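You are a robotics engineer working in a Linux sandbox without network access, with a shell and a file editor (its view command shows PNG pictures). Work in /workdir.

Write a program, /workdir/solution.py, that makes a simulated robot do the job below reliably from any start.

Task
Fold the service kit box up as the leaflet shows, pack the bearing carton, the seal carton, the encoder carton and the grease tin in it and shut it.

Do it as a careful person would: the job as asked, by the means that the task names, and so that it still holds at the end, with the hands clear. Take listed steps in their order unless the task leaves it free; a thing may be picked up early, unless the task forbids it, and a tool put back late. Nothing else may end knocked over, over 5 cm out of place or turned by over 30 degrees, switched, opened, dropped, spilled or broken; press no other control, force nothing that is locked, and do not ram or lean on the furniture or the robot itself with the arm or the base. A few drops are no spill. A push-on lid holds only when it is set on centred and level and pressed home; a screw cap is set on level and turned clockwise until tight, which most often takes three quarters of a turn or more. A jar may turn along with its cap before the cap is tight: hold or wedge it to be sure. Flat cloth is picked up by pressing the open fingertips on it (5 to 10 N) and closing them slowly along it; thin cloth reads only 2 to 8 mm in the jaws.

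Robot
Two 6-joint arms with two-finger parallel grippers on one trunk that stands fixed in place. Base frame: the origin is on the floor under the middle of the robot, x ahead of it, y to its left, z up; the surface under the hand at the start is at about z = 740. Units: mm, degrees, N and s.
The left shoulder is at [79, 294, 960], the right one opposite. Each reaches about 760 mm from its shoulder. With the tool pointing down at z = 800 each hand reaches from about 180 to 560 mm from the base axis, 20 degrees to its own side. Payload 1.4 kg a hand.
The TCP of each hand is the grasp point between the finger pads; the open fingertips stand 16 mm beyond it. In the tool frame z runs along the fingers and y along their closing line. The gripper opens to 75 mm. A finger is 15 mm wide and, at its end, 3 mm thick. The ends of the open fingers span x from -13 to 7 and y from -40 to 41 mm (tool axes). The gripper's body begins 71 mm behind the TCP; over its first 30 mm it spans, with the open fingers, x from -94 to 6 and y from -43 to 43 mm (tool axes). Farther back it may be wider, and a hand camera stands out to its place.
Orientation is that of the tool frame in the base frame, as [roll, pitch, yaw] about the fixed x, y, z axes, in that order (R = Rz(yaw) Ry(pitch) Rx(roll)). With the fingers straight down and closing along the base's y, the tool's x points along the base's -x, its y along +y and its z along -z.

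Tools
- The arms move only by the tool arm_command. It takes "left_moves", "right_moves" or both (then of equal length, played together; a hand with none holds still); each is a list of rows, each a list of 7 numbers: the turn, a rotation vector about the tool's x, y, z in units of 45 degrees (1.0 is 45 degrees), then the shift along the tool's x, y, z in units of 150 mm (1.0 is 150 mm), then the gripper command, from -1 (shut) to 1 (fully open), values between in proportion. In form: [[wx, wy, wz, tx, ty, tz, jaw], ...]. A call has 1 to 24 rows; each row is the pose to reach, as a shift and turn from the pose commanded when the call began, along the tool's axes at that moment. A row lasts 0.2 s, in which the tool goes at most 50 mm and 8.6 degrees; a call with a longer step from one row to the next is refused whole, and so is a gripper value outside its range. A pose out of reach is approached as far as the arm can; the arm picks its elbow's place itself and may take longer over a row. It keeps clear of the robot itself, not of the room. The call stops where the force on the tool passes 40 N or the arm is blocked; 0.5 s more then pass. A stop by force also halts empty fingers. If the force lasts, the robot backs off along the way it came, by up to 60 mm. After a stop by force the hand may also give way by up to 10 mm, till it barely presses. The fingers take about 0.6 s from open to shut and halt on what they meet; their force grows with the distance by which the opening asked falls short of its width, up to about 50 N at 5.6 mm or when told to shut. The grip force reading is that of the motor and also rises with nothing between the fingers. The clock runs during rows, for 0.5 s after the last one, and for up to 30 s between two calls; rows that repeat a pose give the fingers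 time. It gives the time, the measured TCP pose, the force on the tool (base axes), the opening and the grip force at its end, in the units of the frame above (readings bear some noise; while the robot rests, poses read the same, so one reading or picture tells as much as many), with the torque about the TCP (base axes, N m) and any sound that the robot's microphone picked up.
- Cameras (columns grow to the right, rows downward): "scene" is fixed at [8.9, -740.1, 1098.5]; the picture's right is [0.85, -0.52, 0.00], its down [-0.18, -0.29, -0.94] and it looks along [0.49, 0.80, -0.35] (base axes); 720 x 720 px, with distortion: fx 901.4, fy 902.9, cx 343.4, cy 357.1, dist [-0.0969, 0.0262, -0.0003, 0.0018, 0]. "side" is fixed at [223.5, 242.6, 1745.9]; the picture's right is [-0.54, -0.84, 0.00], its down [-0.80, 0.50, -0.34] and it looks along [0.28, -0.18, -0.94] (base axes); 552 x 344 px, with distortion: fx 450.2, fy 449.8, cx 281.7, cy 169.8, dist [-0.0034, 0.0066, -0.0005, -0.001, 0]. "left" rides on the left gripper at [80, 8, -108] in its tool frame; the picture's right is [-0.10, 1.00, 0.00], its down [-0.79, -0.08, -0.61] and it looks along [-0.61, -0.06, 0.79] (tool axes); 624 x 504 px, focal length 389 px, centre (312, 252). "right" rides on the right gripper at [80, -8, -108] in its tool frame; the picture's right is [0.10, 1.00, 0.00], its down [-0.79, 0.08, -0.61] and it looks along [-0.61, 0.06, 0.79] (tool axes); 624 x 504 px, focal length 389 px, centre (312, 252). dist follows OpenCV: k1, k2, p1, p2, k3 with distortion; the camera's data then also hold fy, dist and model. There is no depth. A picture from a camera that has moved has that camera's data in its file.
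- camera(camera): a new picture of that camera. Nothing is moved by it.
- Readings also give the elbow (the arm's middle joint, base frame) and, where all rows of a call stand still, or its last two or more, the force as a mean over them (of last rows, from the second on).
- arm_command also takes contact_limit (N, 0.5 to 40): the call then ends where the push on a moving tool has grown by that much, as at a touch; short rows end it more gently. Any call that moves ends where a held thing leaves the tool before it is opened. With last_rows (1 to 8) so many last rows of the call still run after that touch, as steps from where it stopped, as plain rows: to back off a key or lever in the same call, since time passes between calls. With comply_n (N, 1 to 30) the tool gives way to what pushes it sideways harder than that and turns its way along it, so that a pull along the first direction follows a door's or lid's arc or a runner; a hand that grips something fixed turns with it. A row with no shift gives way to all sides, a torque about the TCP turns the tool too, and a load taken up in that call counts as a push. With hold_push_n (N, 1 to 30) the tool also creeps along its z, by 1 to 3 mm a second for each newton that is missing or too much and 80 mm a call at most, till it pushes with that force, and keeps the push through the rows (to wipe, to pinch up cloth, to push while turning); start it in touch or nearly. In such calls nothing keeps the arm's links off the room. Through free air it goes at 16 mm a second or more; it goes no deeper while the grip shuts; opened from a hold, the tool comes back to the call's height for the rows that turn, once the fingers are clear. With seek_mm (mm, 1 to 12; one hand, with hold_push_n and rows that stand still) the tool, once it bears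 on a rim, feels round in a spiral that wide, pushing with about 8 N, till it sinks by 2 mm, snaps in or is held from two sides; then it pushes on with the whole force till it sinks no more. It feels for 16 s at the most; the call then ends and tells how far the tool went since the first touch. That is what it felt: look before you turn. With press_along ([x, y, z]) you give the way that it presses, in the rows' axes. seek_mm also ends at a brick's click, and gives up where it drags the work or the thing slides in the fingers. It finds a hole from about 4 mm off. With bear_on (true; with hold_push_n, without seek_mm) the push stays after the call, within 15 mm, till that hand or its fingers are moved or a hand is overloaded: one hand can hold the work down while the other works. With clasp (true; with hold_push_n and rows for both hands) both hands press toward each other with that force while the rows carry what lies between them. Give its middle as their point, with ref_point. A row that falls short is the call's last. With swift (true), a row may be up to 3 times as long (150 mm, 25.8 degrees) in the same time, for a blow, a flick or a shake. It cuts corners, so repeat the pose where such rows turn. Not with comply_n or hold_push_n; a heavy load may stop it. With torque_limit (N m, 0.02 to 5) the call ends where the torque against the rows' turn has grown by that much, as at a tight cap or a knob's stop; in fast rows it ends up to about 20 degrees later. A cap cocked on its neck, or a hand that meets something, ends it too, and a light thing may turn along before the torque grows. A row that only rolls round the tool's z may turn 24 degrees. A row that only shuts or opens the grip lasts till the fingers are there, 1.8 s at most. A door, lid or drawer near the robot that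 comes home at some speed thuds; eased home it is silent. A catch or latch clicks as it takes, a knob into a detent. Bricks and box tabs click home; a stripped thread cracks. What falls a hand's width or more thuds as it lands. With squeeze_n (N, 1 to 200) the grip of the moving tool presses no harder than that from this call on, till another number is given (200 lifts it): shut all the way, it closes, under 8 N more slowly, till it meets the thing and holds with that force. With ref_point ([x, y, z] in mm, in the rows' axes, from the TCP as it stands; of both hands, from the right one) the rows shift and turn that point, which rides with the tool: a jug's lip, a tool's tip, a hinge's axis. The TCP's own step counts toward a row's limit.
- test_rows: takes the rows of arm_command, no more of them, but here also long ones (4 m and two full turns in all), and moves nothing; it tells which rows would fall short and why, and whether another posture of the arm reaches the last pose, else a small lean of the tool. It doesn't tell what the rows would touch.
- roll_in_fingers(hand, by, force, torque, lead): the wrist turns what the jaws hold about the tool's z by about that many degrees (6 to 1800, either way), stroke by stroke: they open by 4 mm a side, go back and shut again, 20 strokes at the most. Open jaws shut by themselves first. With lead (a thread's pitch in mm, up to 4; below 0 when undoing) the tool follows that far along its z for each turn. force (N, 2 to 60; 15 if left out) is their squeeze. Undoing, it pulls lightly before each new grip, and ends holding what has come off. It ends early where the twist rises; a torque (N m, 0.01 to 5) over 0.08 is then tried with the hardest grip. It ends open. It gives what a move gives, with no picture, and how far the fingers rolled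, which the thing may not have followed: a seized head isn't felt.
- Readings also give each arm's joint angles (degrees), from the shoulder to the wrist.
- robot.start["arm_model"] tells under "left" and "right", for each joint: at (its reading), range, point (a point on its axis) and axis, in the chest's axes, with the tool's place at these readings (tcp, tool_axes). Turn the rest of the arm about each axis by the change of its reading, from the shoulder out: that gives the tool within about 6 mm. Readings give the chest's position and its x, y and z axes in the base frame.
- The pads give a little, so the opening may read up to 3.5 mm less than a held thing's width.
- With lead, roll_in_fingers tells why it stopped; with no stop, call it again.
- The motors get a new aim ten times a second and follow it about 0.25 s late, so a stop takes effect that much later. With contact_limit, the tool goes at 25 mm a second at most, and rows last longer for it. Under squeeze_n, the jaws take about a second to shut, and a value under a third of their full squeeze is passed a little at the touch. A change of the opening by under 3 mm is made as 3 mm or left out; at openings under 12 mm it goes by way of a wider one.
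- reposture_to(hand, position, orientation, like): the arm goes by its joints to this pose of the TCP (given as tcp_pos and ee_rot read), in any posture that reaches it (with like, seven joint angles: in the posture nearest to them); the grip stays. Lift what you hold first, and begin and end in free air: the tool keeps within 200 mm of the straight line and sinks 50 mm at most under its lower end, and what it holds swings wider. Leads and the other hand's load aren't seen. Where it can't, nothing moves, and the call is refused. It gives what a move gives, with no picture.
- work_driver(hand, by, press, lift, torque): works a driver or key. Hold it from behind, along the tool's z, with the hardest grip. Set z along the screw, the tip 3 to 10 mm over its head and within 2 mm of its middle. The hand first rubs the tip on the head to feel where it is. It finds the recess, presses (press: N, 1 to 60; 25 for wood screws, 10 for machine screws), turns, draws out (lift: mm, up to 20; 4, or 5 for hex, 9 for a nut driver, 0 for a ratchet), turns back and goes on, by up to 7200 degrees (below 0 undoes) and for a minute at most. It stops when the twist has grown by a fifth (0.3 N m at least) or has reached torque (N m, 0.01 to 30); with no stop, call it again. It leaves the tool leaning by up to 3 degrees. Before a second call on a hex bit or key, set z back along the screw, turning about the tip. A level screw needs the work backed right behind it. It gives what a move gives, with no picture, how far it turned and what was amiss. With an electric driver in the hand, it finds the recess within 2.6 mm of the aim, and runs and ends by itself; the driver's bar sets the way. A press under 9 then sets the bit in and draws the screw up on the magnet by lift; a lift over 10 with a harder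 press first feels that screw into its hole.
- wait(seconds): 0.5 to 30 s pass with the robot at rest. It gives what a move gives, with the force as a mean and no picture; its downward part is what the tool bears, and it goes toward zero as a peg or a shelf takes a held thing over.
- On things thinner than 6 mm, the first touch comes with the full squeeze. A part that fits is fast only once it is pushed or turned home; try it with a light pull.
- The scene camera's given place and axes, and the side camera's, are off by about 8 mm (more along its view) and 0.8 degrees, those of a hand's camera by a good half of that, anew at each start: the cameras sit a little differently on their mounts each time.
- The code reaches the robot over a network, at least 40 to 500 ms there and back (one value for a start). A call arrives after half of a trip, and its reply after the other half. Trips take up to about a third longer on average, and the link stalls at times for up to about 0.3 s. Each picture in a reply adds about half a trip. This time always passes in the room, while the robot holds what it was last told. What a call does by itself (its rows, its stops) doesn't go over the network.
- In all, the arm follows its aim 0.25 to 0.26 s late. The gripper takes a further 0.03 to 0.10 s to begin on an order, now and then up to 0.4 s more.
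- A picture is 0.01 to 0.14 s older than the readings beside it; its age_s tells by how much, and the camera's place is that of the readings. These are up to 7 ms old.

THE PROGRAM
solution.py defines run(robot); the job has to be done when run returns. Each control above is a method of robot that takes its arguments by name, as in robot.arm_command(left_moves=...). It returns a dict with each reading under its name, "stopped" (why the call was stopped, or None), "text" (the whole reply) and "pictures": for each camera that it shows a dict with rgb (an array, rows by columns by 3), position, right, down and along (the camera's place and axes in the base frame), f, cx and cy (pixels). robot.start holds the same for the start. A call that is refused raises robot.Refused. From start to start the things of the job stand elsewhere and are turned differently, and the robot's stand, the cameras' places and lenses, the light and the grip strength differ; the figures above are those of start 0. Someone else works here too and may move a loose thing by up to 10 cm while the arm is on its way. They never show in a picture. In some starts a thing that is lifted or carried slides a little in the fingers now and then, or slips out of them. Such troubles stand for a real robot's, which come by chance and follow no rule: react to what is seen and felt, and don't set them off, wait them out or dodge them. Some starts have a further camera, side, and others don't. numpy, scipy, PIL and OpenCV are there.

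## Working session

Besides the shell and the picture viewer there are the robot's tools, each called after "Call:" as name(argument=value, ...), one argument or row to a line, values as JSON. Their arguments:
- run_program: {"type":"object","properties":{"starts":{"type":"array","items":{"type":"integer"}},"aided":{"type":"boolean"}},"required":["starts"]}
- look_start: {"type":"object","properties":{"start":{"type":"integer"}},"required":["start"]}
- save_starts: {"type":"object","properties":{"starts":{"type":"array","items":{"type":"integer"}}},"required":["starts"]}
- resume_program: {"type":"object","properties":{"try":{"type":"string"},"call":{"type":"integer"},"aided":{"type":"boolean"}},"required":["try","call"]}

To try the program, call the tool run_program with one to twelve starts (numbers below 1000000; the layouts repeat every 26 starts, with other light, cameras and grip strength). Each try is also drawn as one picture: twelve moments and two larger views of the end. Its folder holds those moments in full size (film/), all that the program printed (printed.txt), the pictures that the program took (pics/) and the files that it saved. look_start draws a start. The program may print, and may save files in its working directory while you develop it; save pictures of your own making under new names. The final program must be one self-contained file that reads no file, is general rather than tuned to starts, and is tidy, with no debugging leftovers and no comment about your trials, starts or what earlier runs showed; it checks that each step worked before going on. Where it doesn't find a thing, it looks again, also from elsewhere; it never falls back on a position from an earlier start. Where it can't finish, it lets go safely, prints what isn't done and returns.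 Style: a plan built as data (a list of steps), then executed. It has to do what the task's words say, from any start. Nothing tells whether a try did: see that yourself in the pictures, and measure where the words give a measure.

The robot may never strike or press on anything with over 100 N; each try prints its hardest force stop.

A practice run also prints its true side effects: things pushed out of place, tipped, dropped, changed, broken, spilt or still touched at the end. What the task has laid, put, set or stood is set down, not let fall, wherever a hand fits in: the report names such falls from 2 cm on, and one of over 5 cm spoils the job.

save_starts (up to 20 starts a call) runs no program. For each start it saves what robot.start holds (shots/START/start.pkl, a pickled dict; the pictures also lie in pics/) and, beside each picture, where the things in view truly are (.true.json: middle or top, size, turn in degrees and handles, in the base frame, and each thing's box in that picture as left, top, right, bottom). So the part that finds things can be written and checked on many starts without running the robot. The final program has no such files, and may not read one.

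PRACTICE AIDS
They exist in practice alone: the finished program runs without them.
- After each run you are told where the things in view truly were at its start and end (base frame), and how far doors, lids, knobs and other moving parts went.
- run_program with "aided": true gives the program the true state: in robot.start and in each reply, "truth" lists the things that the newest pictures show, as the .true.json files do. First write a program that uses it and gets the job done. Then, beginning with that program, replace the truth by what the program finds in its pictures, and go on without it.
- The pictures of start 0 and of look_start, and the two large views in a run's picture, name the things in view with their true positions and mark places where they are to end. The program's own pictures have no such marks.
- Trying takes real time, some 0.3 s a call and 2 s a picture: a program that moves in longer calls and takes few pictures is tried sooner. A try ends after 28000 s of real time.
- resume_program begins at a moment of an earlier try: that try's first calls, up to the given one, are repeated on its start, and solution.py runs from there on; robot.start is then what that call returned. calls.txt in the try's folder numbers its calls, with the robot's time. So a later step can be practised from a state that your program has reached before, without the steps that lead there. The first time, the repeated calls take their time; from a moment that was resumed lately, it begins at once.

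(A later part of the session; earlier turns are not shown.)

```bash
cd /workdir/dev; cat p4_see.py p5_belief.py fake.py tr.sh lg.py sheet.py; cat ../tmp/d.py
```

```text
# ------------------------------------------------------------------ vision

@dataclass
class Camera:
    position: np.ndarray
    axes: np.ndarray  # columns: right, down, along
    focal: np.ndarray
    centre: np.ndarray
    distortion: np.ndarray

    @classmethod
    def of(cls, picture):
        u, _, v = np.linalg.svd(np.column_stack([picture[k] for k in ("right", "down", "along")]))
        return cls(np.array(picture["position"], float), u @ v, vec(picture["f"], picture.get("fy", picture["f"])),
                   vec(picture["cx"], picture["cy"]), np.array(picture.get("dist", np.zeros(5)), float))

    def moved(self, change):
        """Shifted and turned along its own axes."""
        return replace(self, position=self.position + self.axes @ change[:3], axes=self.axes @ turned_by(change[3:]))

    def depth(self, points):
        return (points - self.position) @ self.axes[:, 2]

    def project(self, points):
        p = (points - self.position) @ self.axes
        return p[..., :2] / np.maximum(p[..., 2:], 10.0) * self.focal + self.centre

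    def on_level(self, pixels, z):
        rays = np.concatenate([(pixels - self.centre) / self.focal, np.ones_like(pixels[..., :1])], -1) @ self.axes.T
        return self.position + rays * ((z - self.position[2]) / np.minimum(rays[..., 2:], -1e-3))


CARD_TINT, TABLE_TINT, GREY_TINT = vec(0.43, 0.12), vec(-0.35, 0.04), vec(0.04, 0.02)


def tints(rgb):
    """Red against blue, and green against both: neither depends on the brightness."""
    r, g, b = np.log(rgb + 8).transpose(2, 0, 1)
    return np.dstack([r - b, 2 * g - r - b])


def colour_cast(tint):
    """The camera's cast, and the share of the picture that bears it out."""
    tint = tint[::3, ::3].reshape(-1, 2)
    casts = np.arange(-0.33, 0.33, 0.01)[:, None]
    card, table, grey = (np.abs(tint[:, 0] - t[0] - casts) < 0.04 for t in (CARD_TINT, TABLE_TINT, GREY_TINT))
    k = (card.mean(1) ** 0.25 + table.mean(1) ** 0.25 + 0.5 * grey.mean(1) ** 0.25).argmax()
    offsets = np.vstack([tint[card[k]] - CARD_TINT, tint[table[k]] - TABLE_TINT, np.zeros(2)])
    return np.median(offsets, 0), min(card[k].mean(), table[k].mean())


class View:
    """A picture freed of distortion. Its warmth is 1 on card, -1 on the table and 0 on grey."""

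    def __init__(self, name, picture, casts):
        self.name, self.camera = name, Camera.of(picture)
        rgb, c = np.ascontiguousarray(picture["rgb"]), self.camera
        if c.distortion.any():
            rgb = cv2.undistort(rgb, np.array([[c.focal[0], 0, c.centre[0]], [0, c.focal[1], c.centre[1]], [0, 0, 1]]), c.distortion)
        self.rgb = cv2.GaussianBlur(rgb.astype(np.float32), (0, 0), 0.7)
        tint = tints(self.rgb)
        casts[name] = max(casts.get(name, (0, -1)), colour_cast(tint), key=lambda cast: cast[1])
        self.tint = (tint - casts[name][0]).astype(np.float32)
        self.light = np.log(self.rgb.mean(2) + 8)
        self.warmth = (self.tint[..., 0] - GREY_TINT[0]) / (CARD_TINT[0] - GREY_TINT[0])
        self.warmth = self.warmth.astype(np.float32)
        self.size = vec(rgb.shape[1], rgb.shape[0])

    def sample(self, image, pixels):
        flat = pixels.reshape(1, -1, 2).astype(np.float32)
        out = np.concatenate([cv2.remap(image, flat[:, k:k + 30000], None, cv2.INTER_LINEAR)[0]
                              for k in range(0, flat.shape[1], 30000)])
        return out.reshape(pixels.shape[:-1] + image.shape[2:])

    def shows(self, pixels, margin=3):
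        return ((pixels > margin) & (pixels < self.size - 1 - margin)).all(-1)


def edge_samples(spacing=5.0):
    """Points along the panels' edges: panel index, place, direction."""
    rows = []
    for k, p in enumerate(PANELS.values()):
        for a, b in zip(p.outline, np.roll(p.outline, -1, 0)):
            count = int(np.linalg.norm(b - a) / spacing)
            rows += [(k, a + (b - a) * (i + 0.5) / count, unit(b - a)) for i in range(count)]
    return [np.array(column) for column in zip(*rows)]


EDGE_PANEL, EDGE_PLACE, EDGE_ALONG = edge_samples()


def placed(box, panels, places):
    frames = box.frames()
    r, t = (np.array([frames[n][k] for n in PANELS]) for k in (0, 1))
    return apply(r[panels], places) + t[panels]


def silhouette(box, camera, size, scale=1.0):
    mask = np.zeros((int(size[1] * scale), int(size[0] * scale)), np.uint8)
    for slab in box.slabs().values():
        if camera.depth(slab).max() > 20:
            for face in camera.project(slab):
                corners = np.clip(((face + 0.5) * scale - 0.5) * 8, -1e5, 1e5)
                cv2.fillPoly(mask, [corners.round().astype(np.int32)], 1, shift=3)
    return mask


def match_outline(view, camera, box, reach):
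    """Pair points of the model's outline with the nearest step from card to table colour."""
    out = np.cross(EDGE_ALONG, EZ)
    faces = [EDGE_PLACE + k * CARD / 2 * EZ for k in (1, -1)]
    upper, lower, ahead, beyond = (placed(box, EDGE_PANEL, p) for p in (*faces, faces[0] + EDGE_ALONG, faces[0] + out))
    pixel = camera.project(upper)
    along = camera.project(ahead) - pixel
    normal = along[:, ::-1] * (1, -1) / np.maximum(np.linalg.norm(along, axis=1, keepdims=True), 1e-6)
    normal *= np.sign(((camera.project(beyond) - pixel) * normal).sum(1))[:, None]
    low = ((camera.project(lower) - pixel) * normal).sum(1) > 0
    places = np.where(low[:, None], faces[1], faces[0])
    pixel = np.where(low[:, None], camera.project(lower), pixel)
    mask = silhouette(box, camera, view.size).astype(np.float32)
    keep = view.shows(pixel) & (camera.depth(upper) > 40)
    for distance in (2.5, 5):
        keep &= view.sample(mask, pixel + distance * normal) < 0.3
    steps = np.arange(-reach - 3, reach + 3.1, 0.5)
    lines = pixel[:, None] + steps[:, None] * normal[:, None]
    warmth = view.sample(view.warmth, lines)
    inside, outside = warmth[:, :-12], warmth[:, 12:]
    drop = (warmth[:, 4:-8] - warmth[:, 8:-4]) * (inside > 0.4) * (outside < -0.5) * view.shows(lines[:, 6:-6])
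    best = (drop * (1 - 0.5 * np.abs(steps[6:-6]) / reach)).argmax(1)
    rows = np.arange(len(best))
    keep &= drop[rows, best] > 0.45
    near = np.clip(best[:, None] + np.arange(-3, 4), 0, drop.shape[1] - 1)
    weight = np.maximum(drop[rows[:, None], near], 1e-6) ** 2
    found = pixel + normal * ((steps[6:-6][near] * weight).sum(1) / weight.sum(1))[:, None]
    return EDGE_PANEL[keep], places[keep], found[keep], normal[keep]


def fingertips(view, expected):
    """The tips of the open fingers, where they stand out against card or table."""
    found = []
    for x, y in expected.astype(int):
        window = np.s_[y - 36:y + 70, x - 40:x + 40]
        finger = (np.abs(view.warmth[window]) < 0.55).astype(np.uint8)
        finger = cv2.morphologyEx(finger, cv2.MORPH_OPEN, np.ones((5, 5)))
        labels = cv2.connectedComponents(finger)[1]
        finger = labels == np.bincount(labels[-1], weights=finger[-1]).argmax()
        widths = finger.sum(1)
        top = (widths > 0).argmax()
        if 3 < top < 68 and 10 <= widths[top + 8] <= 21 and 22 <= widths[top + 24] <= 38:
            found.append(vec(x - 40 + np.nonzero(finger[top:top + 4])[1].mean(), y - 36 + top))
    return np.array(found) if len(found) == 2 else None


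# ------------------------------------------------------------------ belief
# One Kalman filter holds the errors of the arms and cameras, the box's place and its folds.

BLOCK = {"left": np.s_[0:18], "right": np.s_[18:36], "scene": np.s_[36:42], "side": np.s_[42:48],
         "blur": np.s_[48:54], "place": np.s_[54:57], "folds": np.s_[57:57 + len(PANELS)]}
FOLD = {name: 57 + k for k, name in enumerate(PANELS)}
ARM_DOUBT = vec(1, 1.5, 1.5, 2.5, 2.5, 2, 6, 6, 5, 0.7, 0.9, 0.4, 3.5, 3.5, 4.5, 0.4, 0.4, 0.4)
CAMERA_DOUBT = vec(6, 6, 9, 0.6, 0.6, 0.6)
PICTURE_DOUBT = vec(0.3, 0.3, 0.3, 0.1, 0.1, 0.1)
FINGER_APEX = np.array([[4.1, -39.5, TIP], [4.1, 39.5, TIP]])


def carried_by():
    """For each pair of panels, whether the first turns with the second's crease."""
    names = list(PANELS)
    table = np.zeros((len(names), len(names)))
    for k, name in enumerate(names):
        while name != "floor":
            table[k, names.index(name)] = 1
            name = PANELS[name].parent
    return table


CARRIED_BY = carried_by()


class Belief:
    def __init__(self, body):
        self.body, self.casts, self.mounts, self.seen_at = body, {}, {}, {}
        self.x = np.zeros(BLOCK["folds"].stop)
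        self.cov = np.diag(np.r_[ARM_DOUBT, ARM_DOUBT, CAMERA_DOUBT, CAMERA_DOUBT, PICTURE_DOUBT,
                                 30, 30, 10, np.full(len(PANELS), 0.2)] ** 2)
        for h, arm in body.arms.items():
            c = Camera.of(body.robot.start["pictures"][h])
            self.mounts[h] = arm.read_axes.T @ (c.position - arm.read_tcp), arm.read_axes.T @ c.axes
            self.seen_at[h] = arm.q

    @property
    def box(self):
        return self.box_of(self.x)

    @staticmethod
    def box_of(x):
        return Box(x[54:56].copy(), x[56], dict(zip(PANELS, x[BLOCK["folds"]])))

    def assume(self, index, value, doubt):
        self.x[index] = value
        self.cov[index, :] = self.cov[:, index] = 0
        index = np.arange(len(self.x))[index]
        self.cov[index, index] = np.square(doubt)

    def loosen(self, index, doubt):
        index = np.arange(len(self.x))[index]
        self.cov[index, index] += np.square(doubt)

    def view(self, name, picture=None):
        view = View(name, picture or self.body.picture(name), self.casts)
        if name in HANDS:
            place, axes = self.mounts[name]
            tool = view.camera.axes @ axes.T
            view.q = inverse(name, view.camera.position - tool @ place, tool)
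            view.width = self.body.arms[name].width
        return view

    def camera(self, view, x=None):
        x = self.x if x is None else x
        error, camera = x[BLOCK[view.name]], view.camera
        if view.name in HANDS:
            (tcp, tool), (place, axes) = true_pose(view.name, view.q, error), self.mounts[view.name]
            camera = replace(camera, position=tcp + tool @ place, axes=tool @ axes)
        return camera.moved(error[-6:])

    def drift(self, view):
        """What the error model leaves out grows with the way that the joints have gone."""
        if view.name in HANDS:
            way = np.sqrt(np.abs(view.q - self.seen_at[view.name]) / 30)
            self.loosen(BLOCK[view.name], np.r_[way * (0.05, 0.08, 0.08, 0.15, 0.15, 0.1), np.zeros(12)])
            self.seen_at[view.name] = view.q

    def learn_mount(self, view):
        """Place a hand's camera by where it sees the open fingertips."""
        place, axes = self.mounts[view.name]
        camera = replace(view.camera, position=place, axes=axes)
        found = fingertips(view, camera.project(FINGER_APEX)) if view.width > OPEN - 1 else None
        if found is None:
            return False
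        mount = np.arange(len(self.x))[BLOCK[view.name]][-6:]
        tips = lambda change: camera.moved(change).project(FINGER_APEX).ravel()
        slope = np.zeros((4, len(self.x)))
        slope[:, mount] = np.transpose([tips(self.x[mount] + e) - tips(self.x[mount]) for e in np.eye(6)])
        gain = self.cov @ slope.T @ np.linalg.inv(slope @ self.cov @ slope.T + 1.5 ** 2 * np.eye(4))
        self.x = self.x + gain @ (found.ravel() - tips(self.x[mount]))
        self.cov = self.cov - gain @ slope @ self.cov
        return True

    def slopes(self, view, x, panels, places, normals):
        """Pixels of points on the box, and how they move along their normals with the state."""
        box, steady = self.box_of(x), self.camera(view, x)
        camera, points = steady.moved(x[BLOCK["blur"]]), placed(box, panels, places)
        pixels = camera.project(points)
        local = np.column_stack([normals * camera.focal, -(normals * (pixels - camera.centre)).sum(1)])
        pull = local @ camera.axes.T / np.maximum(camera.depth(points), 10)[:, None]
        about = lambda centre: np.radians(np.cross(points - centre, pull))
        by_camera = -np.hstack([pull, about(camera.position)])
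        slope = np.zeros((len(points), len(x)))
        for k in range(len(x))[BLOCK[view.name]]:
            other = self.camera(view, x + 0.01 * (np.arange(len(x)) == k))
            slope[:, k] = by_camera @ np.r_[other.position - steady.position, turn_of(other.axes @ steady.axes.T)] / 0.01
        slope[:, BLOCK["blur"]] = np.hstack([by_camera[:, :3] @ camera.axes, by_camera[:, 3:] @ camera.axes])
        slope[:, BLOCK["place"]] = np.column_stack([pull[:, :2], about(box.at(0, 0))[:, 2]])
        for k, (name, (r, t)) in enumerate(list(box.frames().items())[1:]):
            slope[:, FOLD[name]] = about(r @ PANELS[name].pivot + t) @ r @ PANELS[name].axis * CARRIED_BY[panels, k]
        return pixels, slope

    def fit(self, view, reaches=(24, 16, 10, 6, 4, 3)):
        """Draw the model onto the picture's edges. Returns the share of them that agree."""
        self.drift(view)
        self.assume(BLOCK["blur"], 0, PICTURE_DOUBT)
        prior, x = np.linalg.inv(self.cov), self.x.copy()
        for reach in reaches:
            camera = self.camera(view, x).moved(x[BLOCK["blur"]])
            panels, places, found, normals = match_outline(view, camera, self.box_of(x), reach)
            if len(found) < 12:
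                return 0.0
            for _ in range(2):
                pixels, slope = self.slopes(view, x, panels, places, normals)
                miss, scale = ((pixels - found) * normals).sum(1), max(0.7, reach / 4)
                weight = 1 / (scale ** 2 + miss ** 2) / 4
                information = prior + slope.T @ (slope * weight[:, None])
                x = x - np.linalg.solve(information, slope.T @ (weight * miss) + prior @ (x - self.x))
        self.x, self.cov = x, np.linalg.inv(information)
        for h, arm in self.body.arms.items():
            arm.error = x[BLOCK[h]][:12].copy()
        return float((np.abs(miss) < 1.5).mean())
"""A kinematic stand-in for the robot, to check planning without a try."""
import sys,os,time,pickle,json,numpy as np
sys.path.insert(0,'/workdir'); sys.path.insert(0,'/workdir/dev'); os.chdir('/workdir/tmp')
import solution as S, util
from scipy.spatial.transform import Rotation as Ro
class Fake:
    Refused=ValueError
    def __init__(s,i,run=None,n=None):
        s.start=util.load(i); s.start['truth']=list(util.truth(i).values()); s.r={k:v for k,v in s.start.items() if k not in('pictures','truth')}; s.r.update(text='',stopped=None)
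        if run:
            import glob; A=pickle.load(open(glob.glob(f'/workdir/runs/{run}_*')[0]+f'/ck_{n}.pkl','rb'))[0]
            for h in A: s.r[h+'_tcp_pos']=A[h]['commanded'][0]; s.r[h+'_ee_rot']=Ro.from_matrix(A[h]['commanded'][1]).as_euler('xyz',degrees=True)
    def arm_command(s,left_moves=None,right_moves=None,**k):
        for h,m in (('left',left_moves),('right',right_moves)):
            if m:
                R=Ro.from_euler('xyz',s.r[h+'_ee_rot'],degrees=True).as_matrix(); x=np.array(m[-1])
                s.r[h+'_tcp_pos']=s.r[h+'_tcp_pos']+R@x[3:6]*150; s.r[h+'_ee_rot']=Ro.from_matrix(R@S.turned_by(x[:3]*45)).as_euler('xyz',degrees=True); s.r[h+'_grip_width']=(x[6]+1)*37.5
                n=len(m)
        s.r['time']+=.2*n+.5; return dict(s.r)
    def camera(s,camera): return dict(s.r,pictures={camera:s.start['pictures'][camera]})
    def wait(s,seconds): return dict(s.r)
def pin(job,way):
    down=way.goals[0]; job.travel(way.hand,way.goals[-1]); job.move(way.hand,down.slack()); return down
S.pin=pin
t=time.time(); S.run(Fake(int(sys.argv[1]),*sys.argv[2:4])); print(''.join(l[:170].rstrip()+'\n' for l in open('trace.txt') if l.split()[1] not in('look',) and '  ' not in l[:8]),'%.0f s'%(time.time()-t))
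cd /workdir; date +%T; cat $(ls -d runs/* | tail -1)/trace.txt | sed -E "s/ (${1:-xx})=[-0-9]+//g; s/\.0//g" | cut -c1-200
import sys,pickle,glob,numpy as np
L=pickle.load(open(glob.glob(f'/workdir/runs/{sys.argv[1]}_*')[0]+'/log.pkl','rb')); h=sys.argv[2]
for n,name,r,p in L:
    if int(sys.argv[3])<=n<=int(sys.argv[4]) and h+'_tcp_pos' in r:
        t=[x for x in r.get('truth') or [] if x['name']=='service kit box']
        print(n,round(r['time'],1),r[h+'_tcp_pos'],r[h+'_ee_rot'],r[h+'_ft_force'],r[h+'_wrist_torque'],r[h+'_grip_width'],(t[0]['centre'],t[0]['yaw']) if t else '')
import sys,glob,cv2,numpy as np,re
run=sorted(glob.glob(f'/workdir/runs/{sys.argv[1]}*'))[-1]; pat=sys.argv[2] if len(sys.argv)>2 else ''
lo=int(sys.argv[3]) if len(sys.argv)>3 else 1; hi=int(sys.argv[4]) if len(sys.argv)>4 else 99999
W=int(sys.argv[5]) if len(sys.argv)>5 else 600; C=int(sys.argv[6]) if len(sys.argv)>6 else 3
fs=[f for f in glob.glob(run+'/pics/*.png') if re.search(pat,f.split('/')[-1]) and lo<=int(f.split('/')[-1].split('_')[0])<=hi]
fs.sort(key=lambda f:int(f.split('/')[-1].split('_')[0]))
ims=[]
for f in fs:
    im=cv2.imread(f); s=W/im.shape[1]; im=cv2.resize(im,None,fx=s,fy=s,interpolation=cv2.INTER_AREA); im=im[:,:W]
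    cv2.putText(im,f.split('/')[-1][:-4],(5,18),0,0.6,(0,255,255),2); ims.append(im)
rows=[]
for i in range(0,len(ims),C):
    r=ims[i:i+C]; H=max(x.shape[0] for x in r); o=np.zeros((H,W*C,3),np.uint8)
    for k,x in enumerate(r): o[:x.shape[0],k*W:k*W+x.shape[1]]=x
    rows.append(o)
cv2.imwrite('/workdir/tmp/s.png',np.vstack(rows)); print(run,len(ims))
import sys; sys.path.insert(0,'/workdir'); sys.path.insert(0,'/workdir/dev')
import os; os.chdir('/workdir/tmp')
from solution import *
import util
np.set_printoptions(precision=1,suppress=True,linewidth=170)
class F:
    Refused=ValueError
    def __init__(s,i): s.start=util.load(i); s.start['truth']=list(util.truth(i).values())
def mkjob(i=17): return Aided(Spy(F(i)))
def why(job,ways,blocks,n=8):
    out=[]
    for w in ways:
        g=Goal.stack(w.goals); a=job.arms[w.hand]; told=a.joints_for(g); true=inverse(w.hand,g.tcp,g.axes)
        room=joint_room(told); P=balls(w.hand,true,g.jaw); T=balls(w.hand,told,g.jaw)
        su=self_unease(T); ru=room_unease(P,blocks)
        j=np.minimum(told-JOINT_LOW,JOINT_HIGH-told).argmin(-1)
        out.append((unease(room.min()-1,5.)+su.max()+ru.max(),w,room,j,su,ru))
    for c,w,room,j,su,ru in sorted(out,key=lambda o:o[0])[:n]:
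        print('%.1f'%c,w.hand,w.detail if not isinstance(w.detail,Crease) else w.detail.stance,'room',room.round(),'j',j+1,'self',su,'env',ru)
```

View /workdir/tmp/lay.png

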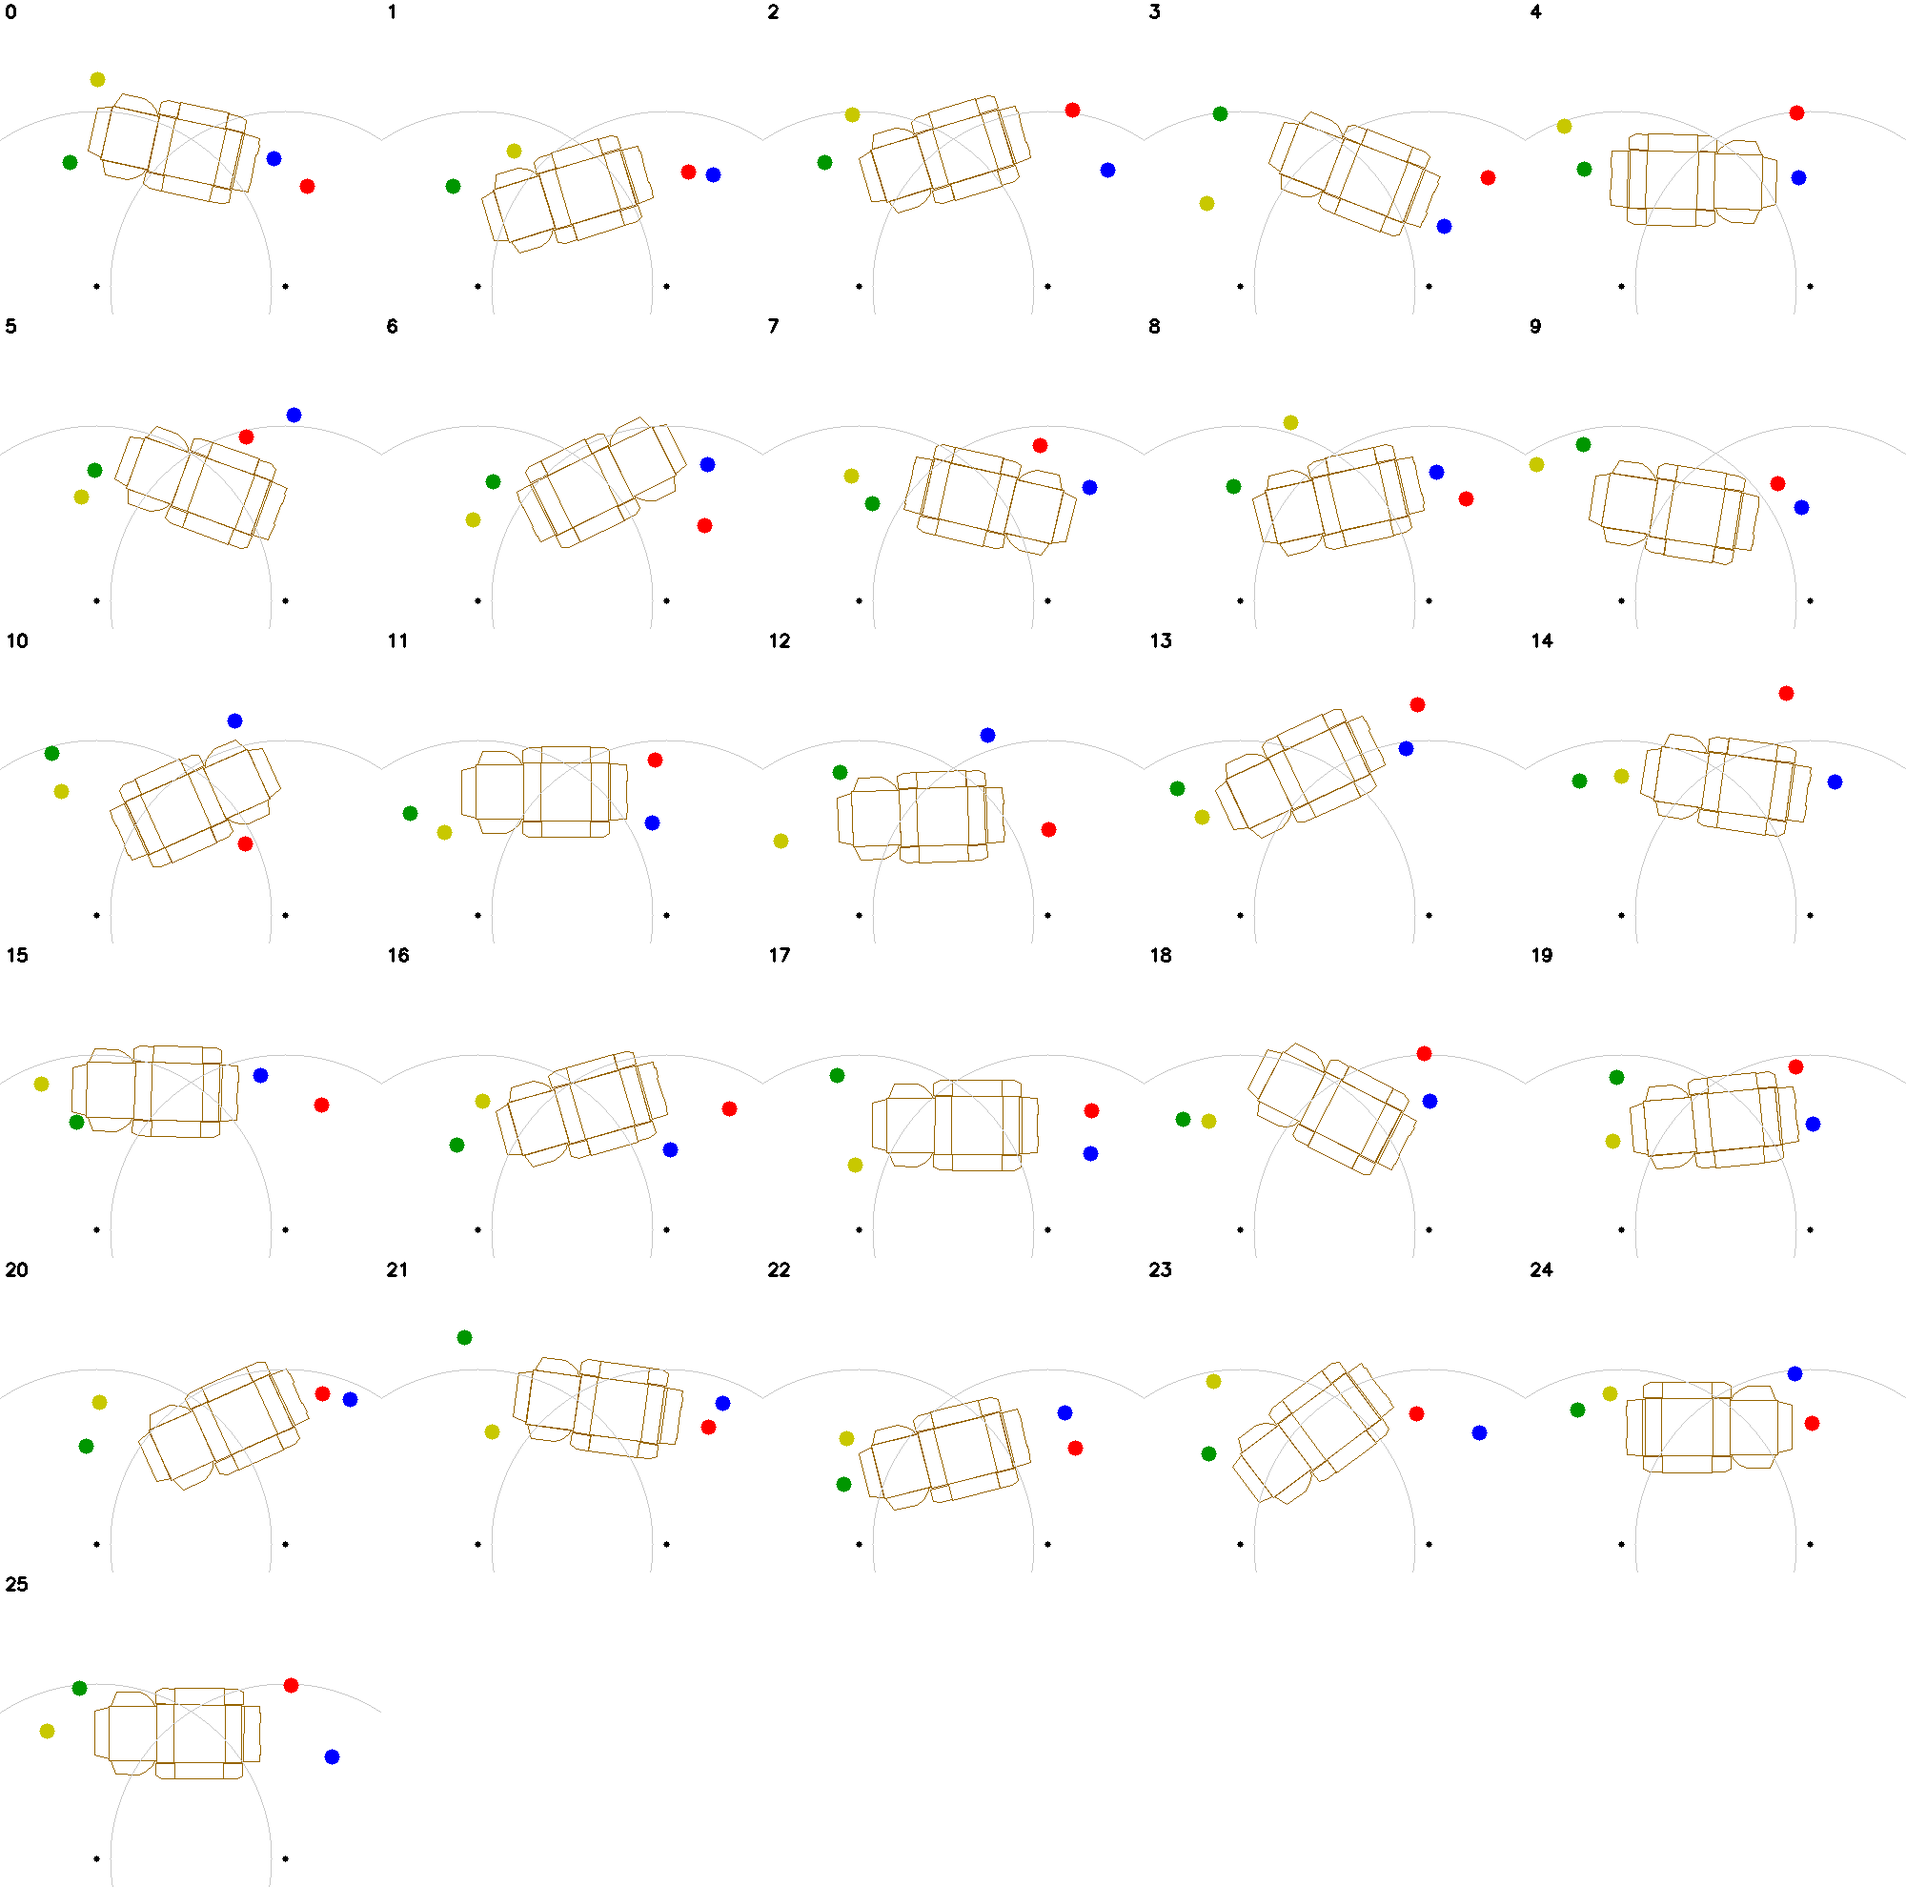

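```bash
cd /workdir; cat runs/071*/trace.txt | sed -E "s/ (lfe|rfe|fw|wt|iw|lbe|rbe|ls|rs)=[-0-9]+//g; s/\.0//g" | cut -c1-200; ls runs/044*/; cat runs/04[0-4]*/trace.txt | sed -E "s/ (lfe|rfe|lbe|rbe|ls|rs)=[-0-9]+//g; s/\.0//g" | cut -c1-200
```

```text
565 shut left (0, -1, 10) 0.3 0.6
567 look llw=90 bw=34 lf=68 rlw=89 box [394, -113, 741] 2 0 t=944/3
573 look llw=90 bw=33 lf=68 rlw=89 box [393, -111, 741] 2 0 t=954/8
576 look llw=90 bw=49 lf=68 rlw=89 box [393, -111, 741] 2 0 t=957/11
576   slope 50 [ 2.  3. -1.] [ 1.  2. -0.] [ 0.  0. -2.]
578 look llw=90 bw=66 l=3 lf=68 rlw=89 box [393, -111, 741] 2 0 t=958/12
578   slope 70 [2. 1. 1.] [ 3.  3. -0.] [ 2. -0. -5.]
580 look llw=90 bw=82 l=4 lf=68 rlw=89 box [393, -111, 741] 2 0 t=960/14
580   slope 88 [-2.  1. -5.] [ 2.  3. -3.] [-2.  2.  1.]
582 look llw=90 bw=90 l=11 lf=68 rlw=89 box [393, -111, 741] 2 0 t=961/15
582   slope 104 [ 0. -3. -1.] [ 2.  2. -3.] [-3.  3.  1.]
584 look llw=90 bw=90 l=27 lf=68 rlw=89 box [394, -111, 741] 1 0 t=962/17
584   slope 120 [-1. -3. -0.] [ 1.  0. -4.] [-3.  4.  2.]
586 look llw=90 bw=90 l=43 lf=67 rlw=89 box [394, -111, 741] 1 0 t=964/18
586   slope 135 [-1. -1.  0.] [ 1. -0. -4.] [-3.  3.  3.]
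586 CHECKPOINT 586
589 look llw=90 bw=90 l=54 lf=67 rlw=89 box [394, -112, 741] 1 0 t=966/20
589   slope 144 [1. 0. 1.] [ 1. -0. -3.] [-3.  5.  2.]
591 look llw=90 bw=90 l=61 lf=67 rlw=89 box [394, -112, 741] 1 0 t=967/21
591   slope 150 [1. 0. 1.] [ 2.  0. -2.] [-1.  1.  3.]
593 look llw=90 bw=90 l=67 lf=67 rlw=89 box [394, -112, 741] 1 0 t=968/23
593   slope 155 [1. 1. 2.] [ 2.  0. -1.] [-4.  5.  4.]
596 CHECKPOINT 596
598 look llw=90 bw=90 l=67 lf=76 rlw=89 box [394, -112, 741] 1 0 t=972/26
598     arc [ -0. -88.  68.] [0, -88, 66] [-1, 26, 75] [ 0. -3. -2.] [-5.  4.  2.]
600 look llw=90 bw=90 l=61 lf=108 rlw=89 box [394, -118, 741] 1 0 t=973/27
600     arc [  0. -74.  68.] [-0, -68, 71] [-1, 19, 84] [ 2. -2.  0.] [-1.  3.  1.]
602 look llw=90 bw=90 l=59 lf=134 rlw=89 box [394, -121, 741] 1 0 t=974/29
602     arc [ -0. -61.  68.] [-0, -49, 76] [-2, 16, 86] [ 5. -5. -1.] [1. 3. 2.]
604 look llw=90 bw=90 l=59 lf=131 rlw=89 box [394, -121, 741] 1 0 t=976/31
604     arc [ -0. -61.  68.] [-0, -53, 73] [-2, 17, 86] [-2. -0.  2.] [1. 2. 2.]
606 look llw=90 bw=90 l=60 lf=132 rlw=89 box [394, -123, 741] 1 0 t=977/32
606     arc [ -0. -61.  68.] [-0, -54, 71] [-3, 15, 83] [-1. -1.  1.] [-5.  8.  6.]
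608 look llw=90 bw=90 l=62 lf=132 rlw=89 box [394, -126, 741] 1 0 t=978/34
608     arc [  0. -62.  68.] [-1, -58, 67] [-2, 13, 79] [-1. -0. -1.] [-3.  6.  9.]
610 look llw=90 bw=90 l=67 lf=124 rlw=89 box [395, -128, 741] 1 0 t=980/36
610     arc [  0. -65.  68.] [-0, -70, 61] [1, 13, 72] [ 2. -2. -4.] [-3.  5. 11.]
612 look llw=89 bw=88 l=95 lf=86 rlw=88 box [396, -124, 741] 1 0 t=982/38
612     free [1, -122, 66] [7, 23, 47] [-2.  1. -0.] [ 0. -2.  8.]
612 CHECKPOINT 612
613    ! stopped in row 14 (left hand): the arm was blocked (hand on something outside); the commanded pose is now the measured one
613 TROUBLE stopped in row 14 (left hand): the arm was blocked (hand on something outside); the commanded pose is now the measured one
614 look llw=89 bw=88 l=92 lf=88 rlw=88 box [394, -126, 741] 2 0 t=986/42
calls.txt
ck_206.pkl
film
film.png
log.pkl
pics
printed.txt
snap_204.pkl
snap_205.pkl
snap_206.pkl
solution.py
trace.txt
167    open out (-1,10) in (-17,10) ph-1 w16 S3 [1, -2, -2] 9mm 2° | [0, 2, 16] fw=90 wt=57 iw=113 [387, -79, 741] 3
168    up out (-1,30) in (-18,30) ph-1 w16 S4 [1, -2, -6] 14mm 2° | [-1, 1, 16] fw=89 wt=52 iw=112 [386, -79, 742] 3
169    pinch out (-2,30) in (-12,30) ph-0 w10 S8 [3, 1, 0] 12mm 2° | [-1, 2, 17] fw=90 wt=56 iw=120 [386, -79, 742] 3
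170    drag 10 out (-2,28) in (-11,28) ph-1 w9 S7 [0, -1, 2] 14mm 3° | [0, 2, 17] fw=90 wt=57 iw=120 [386, -79, 741] 3
171    drag 10 out (-1,26) in (-10,26) ph-1 w9 S35 [0, 2, 9] 31mm 5° | [-1, 0, 16] fw=90 wt=59 iw=120 [386, -79, 741] 3
172    drag 10 out (-1,26) in (-9,26) ph-1 w8 S33 [-6, -2, 20] 43mm 7° | [-2, 2, 16] fw=90 wt=59 iw=120 [386, -79, 741] 3
173    open out (-1,14) in (-19,15) ph-1 w18 S2 [-2, -2, 5] 10mm 2° | [-1, 0, 16] fw=90 wt=54 iw=113 [386, -79, 741] 3
174    up out (-1,30) in (-19,30) ph-1 w18 S3 [2, -1, -5] 15mm 2° | [-1, 1, 16] fw=89 wt=49 iw=111 [386, -79, 742] 3
175    pinch out (-1,30) in (-10,31) ph-1 w9 S29 [1, 1, -1] 14mm 2° | [-1, 1, 16] fw=90 wt=56 iw=122 [386, -79, 742] 3
176    drag 18 out (-2,29) in (-10,29) ph-1 w8 S28 [-3, -2, 10] 29mm 5° | [0, 1, 15] fw=90 wt=58 iw=121 [386, -79, 741] 3
177    drag 18 out (-2,27) in (-10,27) ph-1 w8 S28 [-5, -2, 23] 59mm 10° | [0, 1, 17] fw=90 wt=60 iw=120 [386, -79, 741] 3
178    drag 18 out (0,23) in (-8,23) ph-1 w8 S28 [-9, -3, 32] 73mm 12° | [-1, 0, 17] fw=90 wt=60 iw=119 [386, -79, 741] 3
179    open out (-1,12) in (-19,12) ph-1 w18 S2 [-2, -1, 3] 10mm 2° | [0, 2, 17] fw=90 wt=54 iw=112 [386, -79, 741] 3
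180    up out (-1,30) in (-19,30) ph-1 w19 S3 [2, -1, -4] 15mm 2° | [-1, 2, 16] fw=89 wt=48 iw=110 [386, -79, 741] 3
181    pinch out (-2,31) in (-10,31) ph-1 w8 S31 [1, 0, -5] 14mm 3° | [-1, 2, 16] fw=90 wt=56 iw=122 [386, -79, 742] 3
182    drag 24 out (-1,29) in (-10,29) ph-1 w8 S31 [-1, 0, 14] 42mm 7° | [-1, 1, 16] fw=90 wt=58 iw=121 [386, -79, 741] 3
183    drag 24 out (-0,24) in (-9,24) ph-1 w8 S31 [-5, -1, 29] 77mm 13° | [0, 1, 15] fw=90 wt=60 iw=120 [386, -79, 741] 3
184    ! stopped in row 4 (right hand): the force on the tool passed its limit at 43 N (the readings are from after the stop); the commanded pose is now the me
184 TROUBLE stopped in row 4 (right hand): the force on the tool passed its limit at 43 N (the readings are from after the stop); the commanded pose is now the measured one
185 look fw=90 wt=60 iw=119 box [388, -79, 742] 3 0 t=343/19
178    open out (0,2) in (-19,2) ph-1 w20 S0 [1, 0, -1] 12mm 2° | [1, -2, 19] fw=90 wt=70 iw=108 [392, -80, 741] 5
179    up out (0,12) in (-19,12) ph-0 w20 S0 [0, -1, -1] 12mm 3° | [1, -2, 20] fw=90 wt=70 iw=108 [392, -80, 741] 5
180    w14 out (0,11) in (-13,11) ph0 w14 S2 [-2, 0, 2] 8mm 2° | [2, -2, 20] fw=90 wt=70 iw=104 [392, -80, 741] 5
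181    w10 out (1,10) in (-10,10) ph0 w11 S4 [1, 0, 2] 8mm 2° | [2, -1, 20] fw=90 wt=69 iw=108 [392, -80, 741] 5
182    w6 out (1,11) in (-8,11) ph0 w9 S29 [-1, 0, 3] 8mm 3° | [2, -1, 20] fw=90 wt=69 iw=111 [392, -80, 741] 5
183    w0 out (1,11) in (-8,11) ph0 w9 S29 [0, 0, 2] 8mm 3° | [1, -2, 19] fw=90 wt=69 iw=111 [392, -80, 741] 5
184    drag out (1,9) in (-8,9) ph-0 w9 S29 [-1, 0, 14] 49mm 8° | [2, -2, 19] fw=90 wt=69 iw=111 [392, -80, 741] 5
184 CHECKPOINT 184
185    ease out (1,11) in (-13,11) ph-0 w14 S2 [0, 0, 0] 12mm 2° | [1, -1, 20] fw=90 wt=69 iw=105 [392, -80, 741] 5
186    ease out (1,13) in (-30,13) ph-1 w30 S1 [-1, -2, 2] 11mm 2° | [2, -3, 20] fw=88 wt=66 iw=89 [392, -80, 741] 5
187 look fw=88 wt=66 iw=89 box [392, -80, 741] 5 0 t=343/12
185    open out (15,8) in (-9,7) ph-0 w24 S1 [0, 2, 0] 6mm 1° | [2, -1, 19] fw=90 wt=70 iw=107 [392, -80, 741] 5
186    p6 out (18,8) in (-6,7) ph1 w24 S3 [-1, 7, -2] 29mm 7° | [1, -5, 21] fw=90 wt=70 iw=108 [392, -80, 741] 5
187    p10 out (20,8) in (-5,7) ph1 w24 S5 [-1, 10, 2] 50mm 11° | [2, -9, 22] fw=90 wt=69 iw=109 [392, -80, 741] 5
188    p13 out (22,7) in (-3,7) ph2 w25 S7 [-1, 14, 2] 67mm 15° | [0, -8, 22] fw=90 wt=72 iw=108 [392, -80, 741] 5
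189    ! stopped in row 7 (left hand): the arm was blocked (hand on something outside); the commanded pose is now the measured one
189 TROUBLE stopped in row 7 (left hand): the arm was blocked (hand on something outside); the commanded pose is now the measured one
190 look fw=90 wt=72 iw=107 box [392, -80, 741] 5 0 t=350/7
185    open out (4,11) in (-11,11) ph-0 w15 S1 [2, 1, 0] 5mm 1° | [2, -1, 19] fw=90 wt=70 iw=106 [392, -80, 741] 5
186    lean out (3,26) in (-12,26) ph-0 w15 S1 [-1, 0, 0] 15mm 4° | [2, -2, 19] fw=89 wt=68 iw=103 [392, -80, 741] 5
187 look fw=89 wt=68 iw=103 box [392, -80, 741] 5 0 t=343/4
188    pinch out (2,26) in (-7,26) ph0 w9 S12 [-2, 0, 0] 15mm 4° | [2, -2, 19] fw=90 wt=71 iw=110 [392, -80, 741] 5
189    p6 out (3,26) in (-6,25) ph0 w9 S12 [-1, 1, 9] 19mm 3° | [2, -2, 19] fw=90 wt=71 iw=109 [392, -80, 741] 5
190    p12 out (3,25) in (-6,25) ph0 w9 S12 [-4, 0, 15] 38mm 2° | [2, -1, 20] fw=90 wt=72 iw=108 [392, -80, 741] 5
191    p18 out (3,23) in (-6,23) ph0 w9 S12 [-4, 0, 20] 56mm 2° | [2, -1, 19] fw=90 wt=72 iw=108 [392, -80, 741] 5
192    p24 out (3,22) in (-6,22) ph1 w9 S13 [-5, 0, 25] 70mm 3° | [2, -2, 20] fw=90 wt=75 iw=105 [392, -80, 741] 5
193    p29 out (3,21) in (-6,21) ph1 w9 S13 [-3, 2, 29] 82mm 4° | [3, -1, 19] fw=90 wt=80 iw=100 [392, -80, 741] 5
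194 look fw=90 wt=80 iw=100 box [392, -80, 741] 5 0 t=353/12
194 CHECKPOINT 194
196 look fw=90 wt=80 iw=99 box [392, -80, 741] 5 0 t=355/14
195    p10 out (13,25) in (-8,24) ph1 w21 S0 [1, 0, 12] 29mm 2° | [2, 0, 19] fw=90 wt=81 iw=100 [392, -80, 741] 5
196    p20 out (14,23) in (-7,22) ph1 w21 S0 [-1, 2, 20] 52mm 2° | [2, -2, 18] fw=90 wt=81 iw=100 [392, -80, 741] 5
197    p26 out (15,22) in (-7,22) ph1 w21 S0 [-9, -2, 24] 67mm 3° | [2, -2, 19] fw=90 wt=81 iw=100 [392, -80, 741] 5
198    p31 out (15,22) in (-7,21) ph1 w21 S0 [-6, 0, 27] 79mm 4° | [2, -2, 19] fw=90 wt=81 iw=100 [392, -80, 741] 5
199    p35 out (15,20) in (-7,19) ph2 w21 S0 [-6, -1, 31] 87mm 5° | [2, -1, 19] fw=90 wt=81 iw=99 [392, -80, 741] 5
200    off out (17,71) in (-23,70) ph1 w40 S0 [1, -1, 0] 10mm 3° | [2, -2, 19] fw=90 wt=81 iw=98 [392, -80, 741] 5
206 look fw=90 wt=81 iw=98 box [392, -79, 741] 5 0 t=370/10
206 CHECKPOINT 206
```

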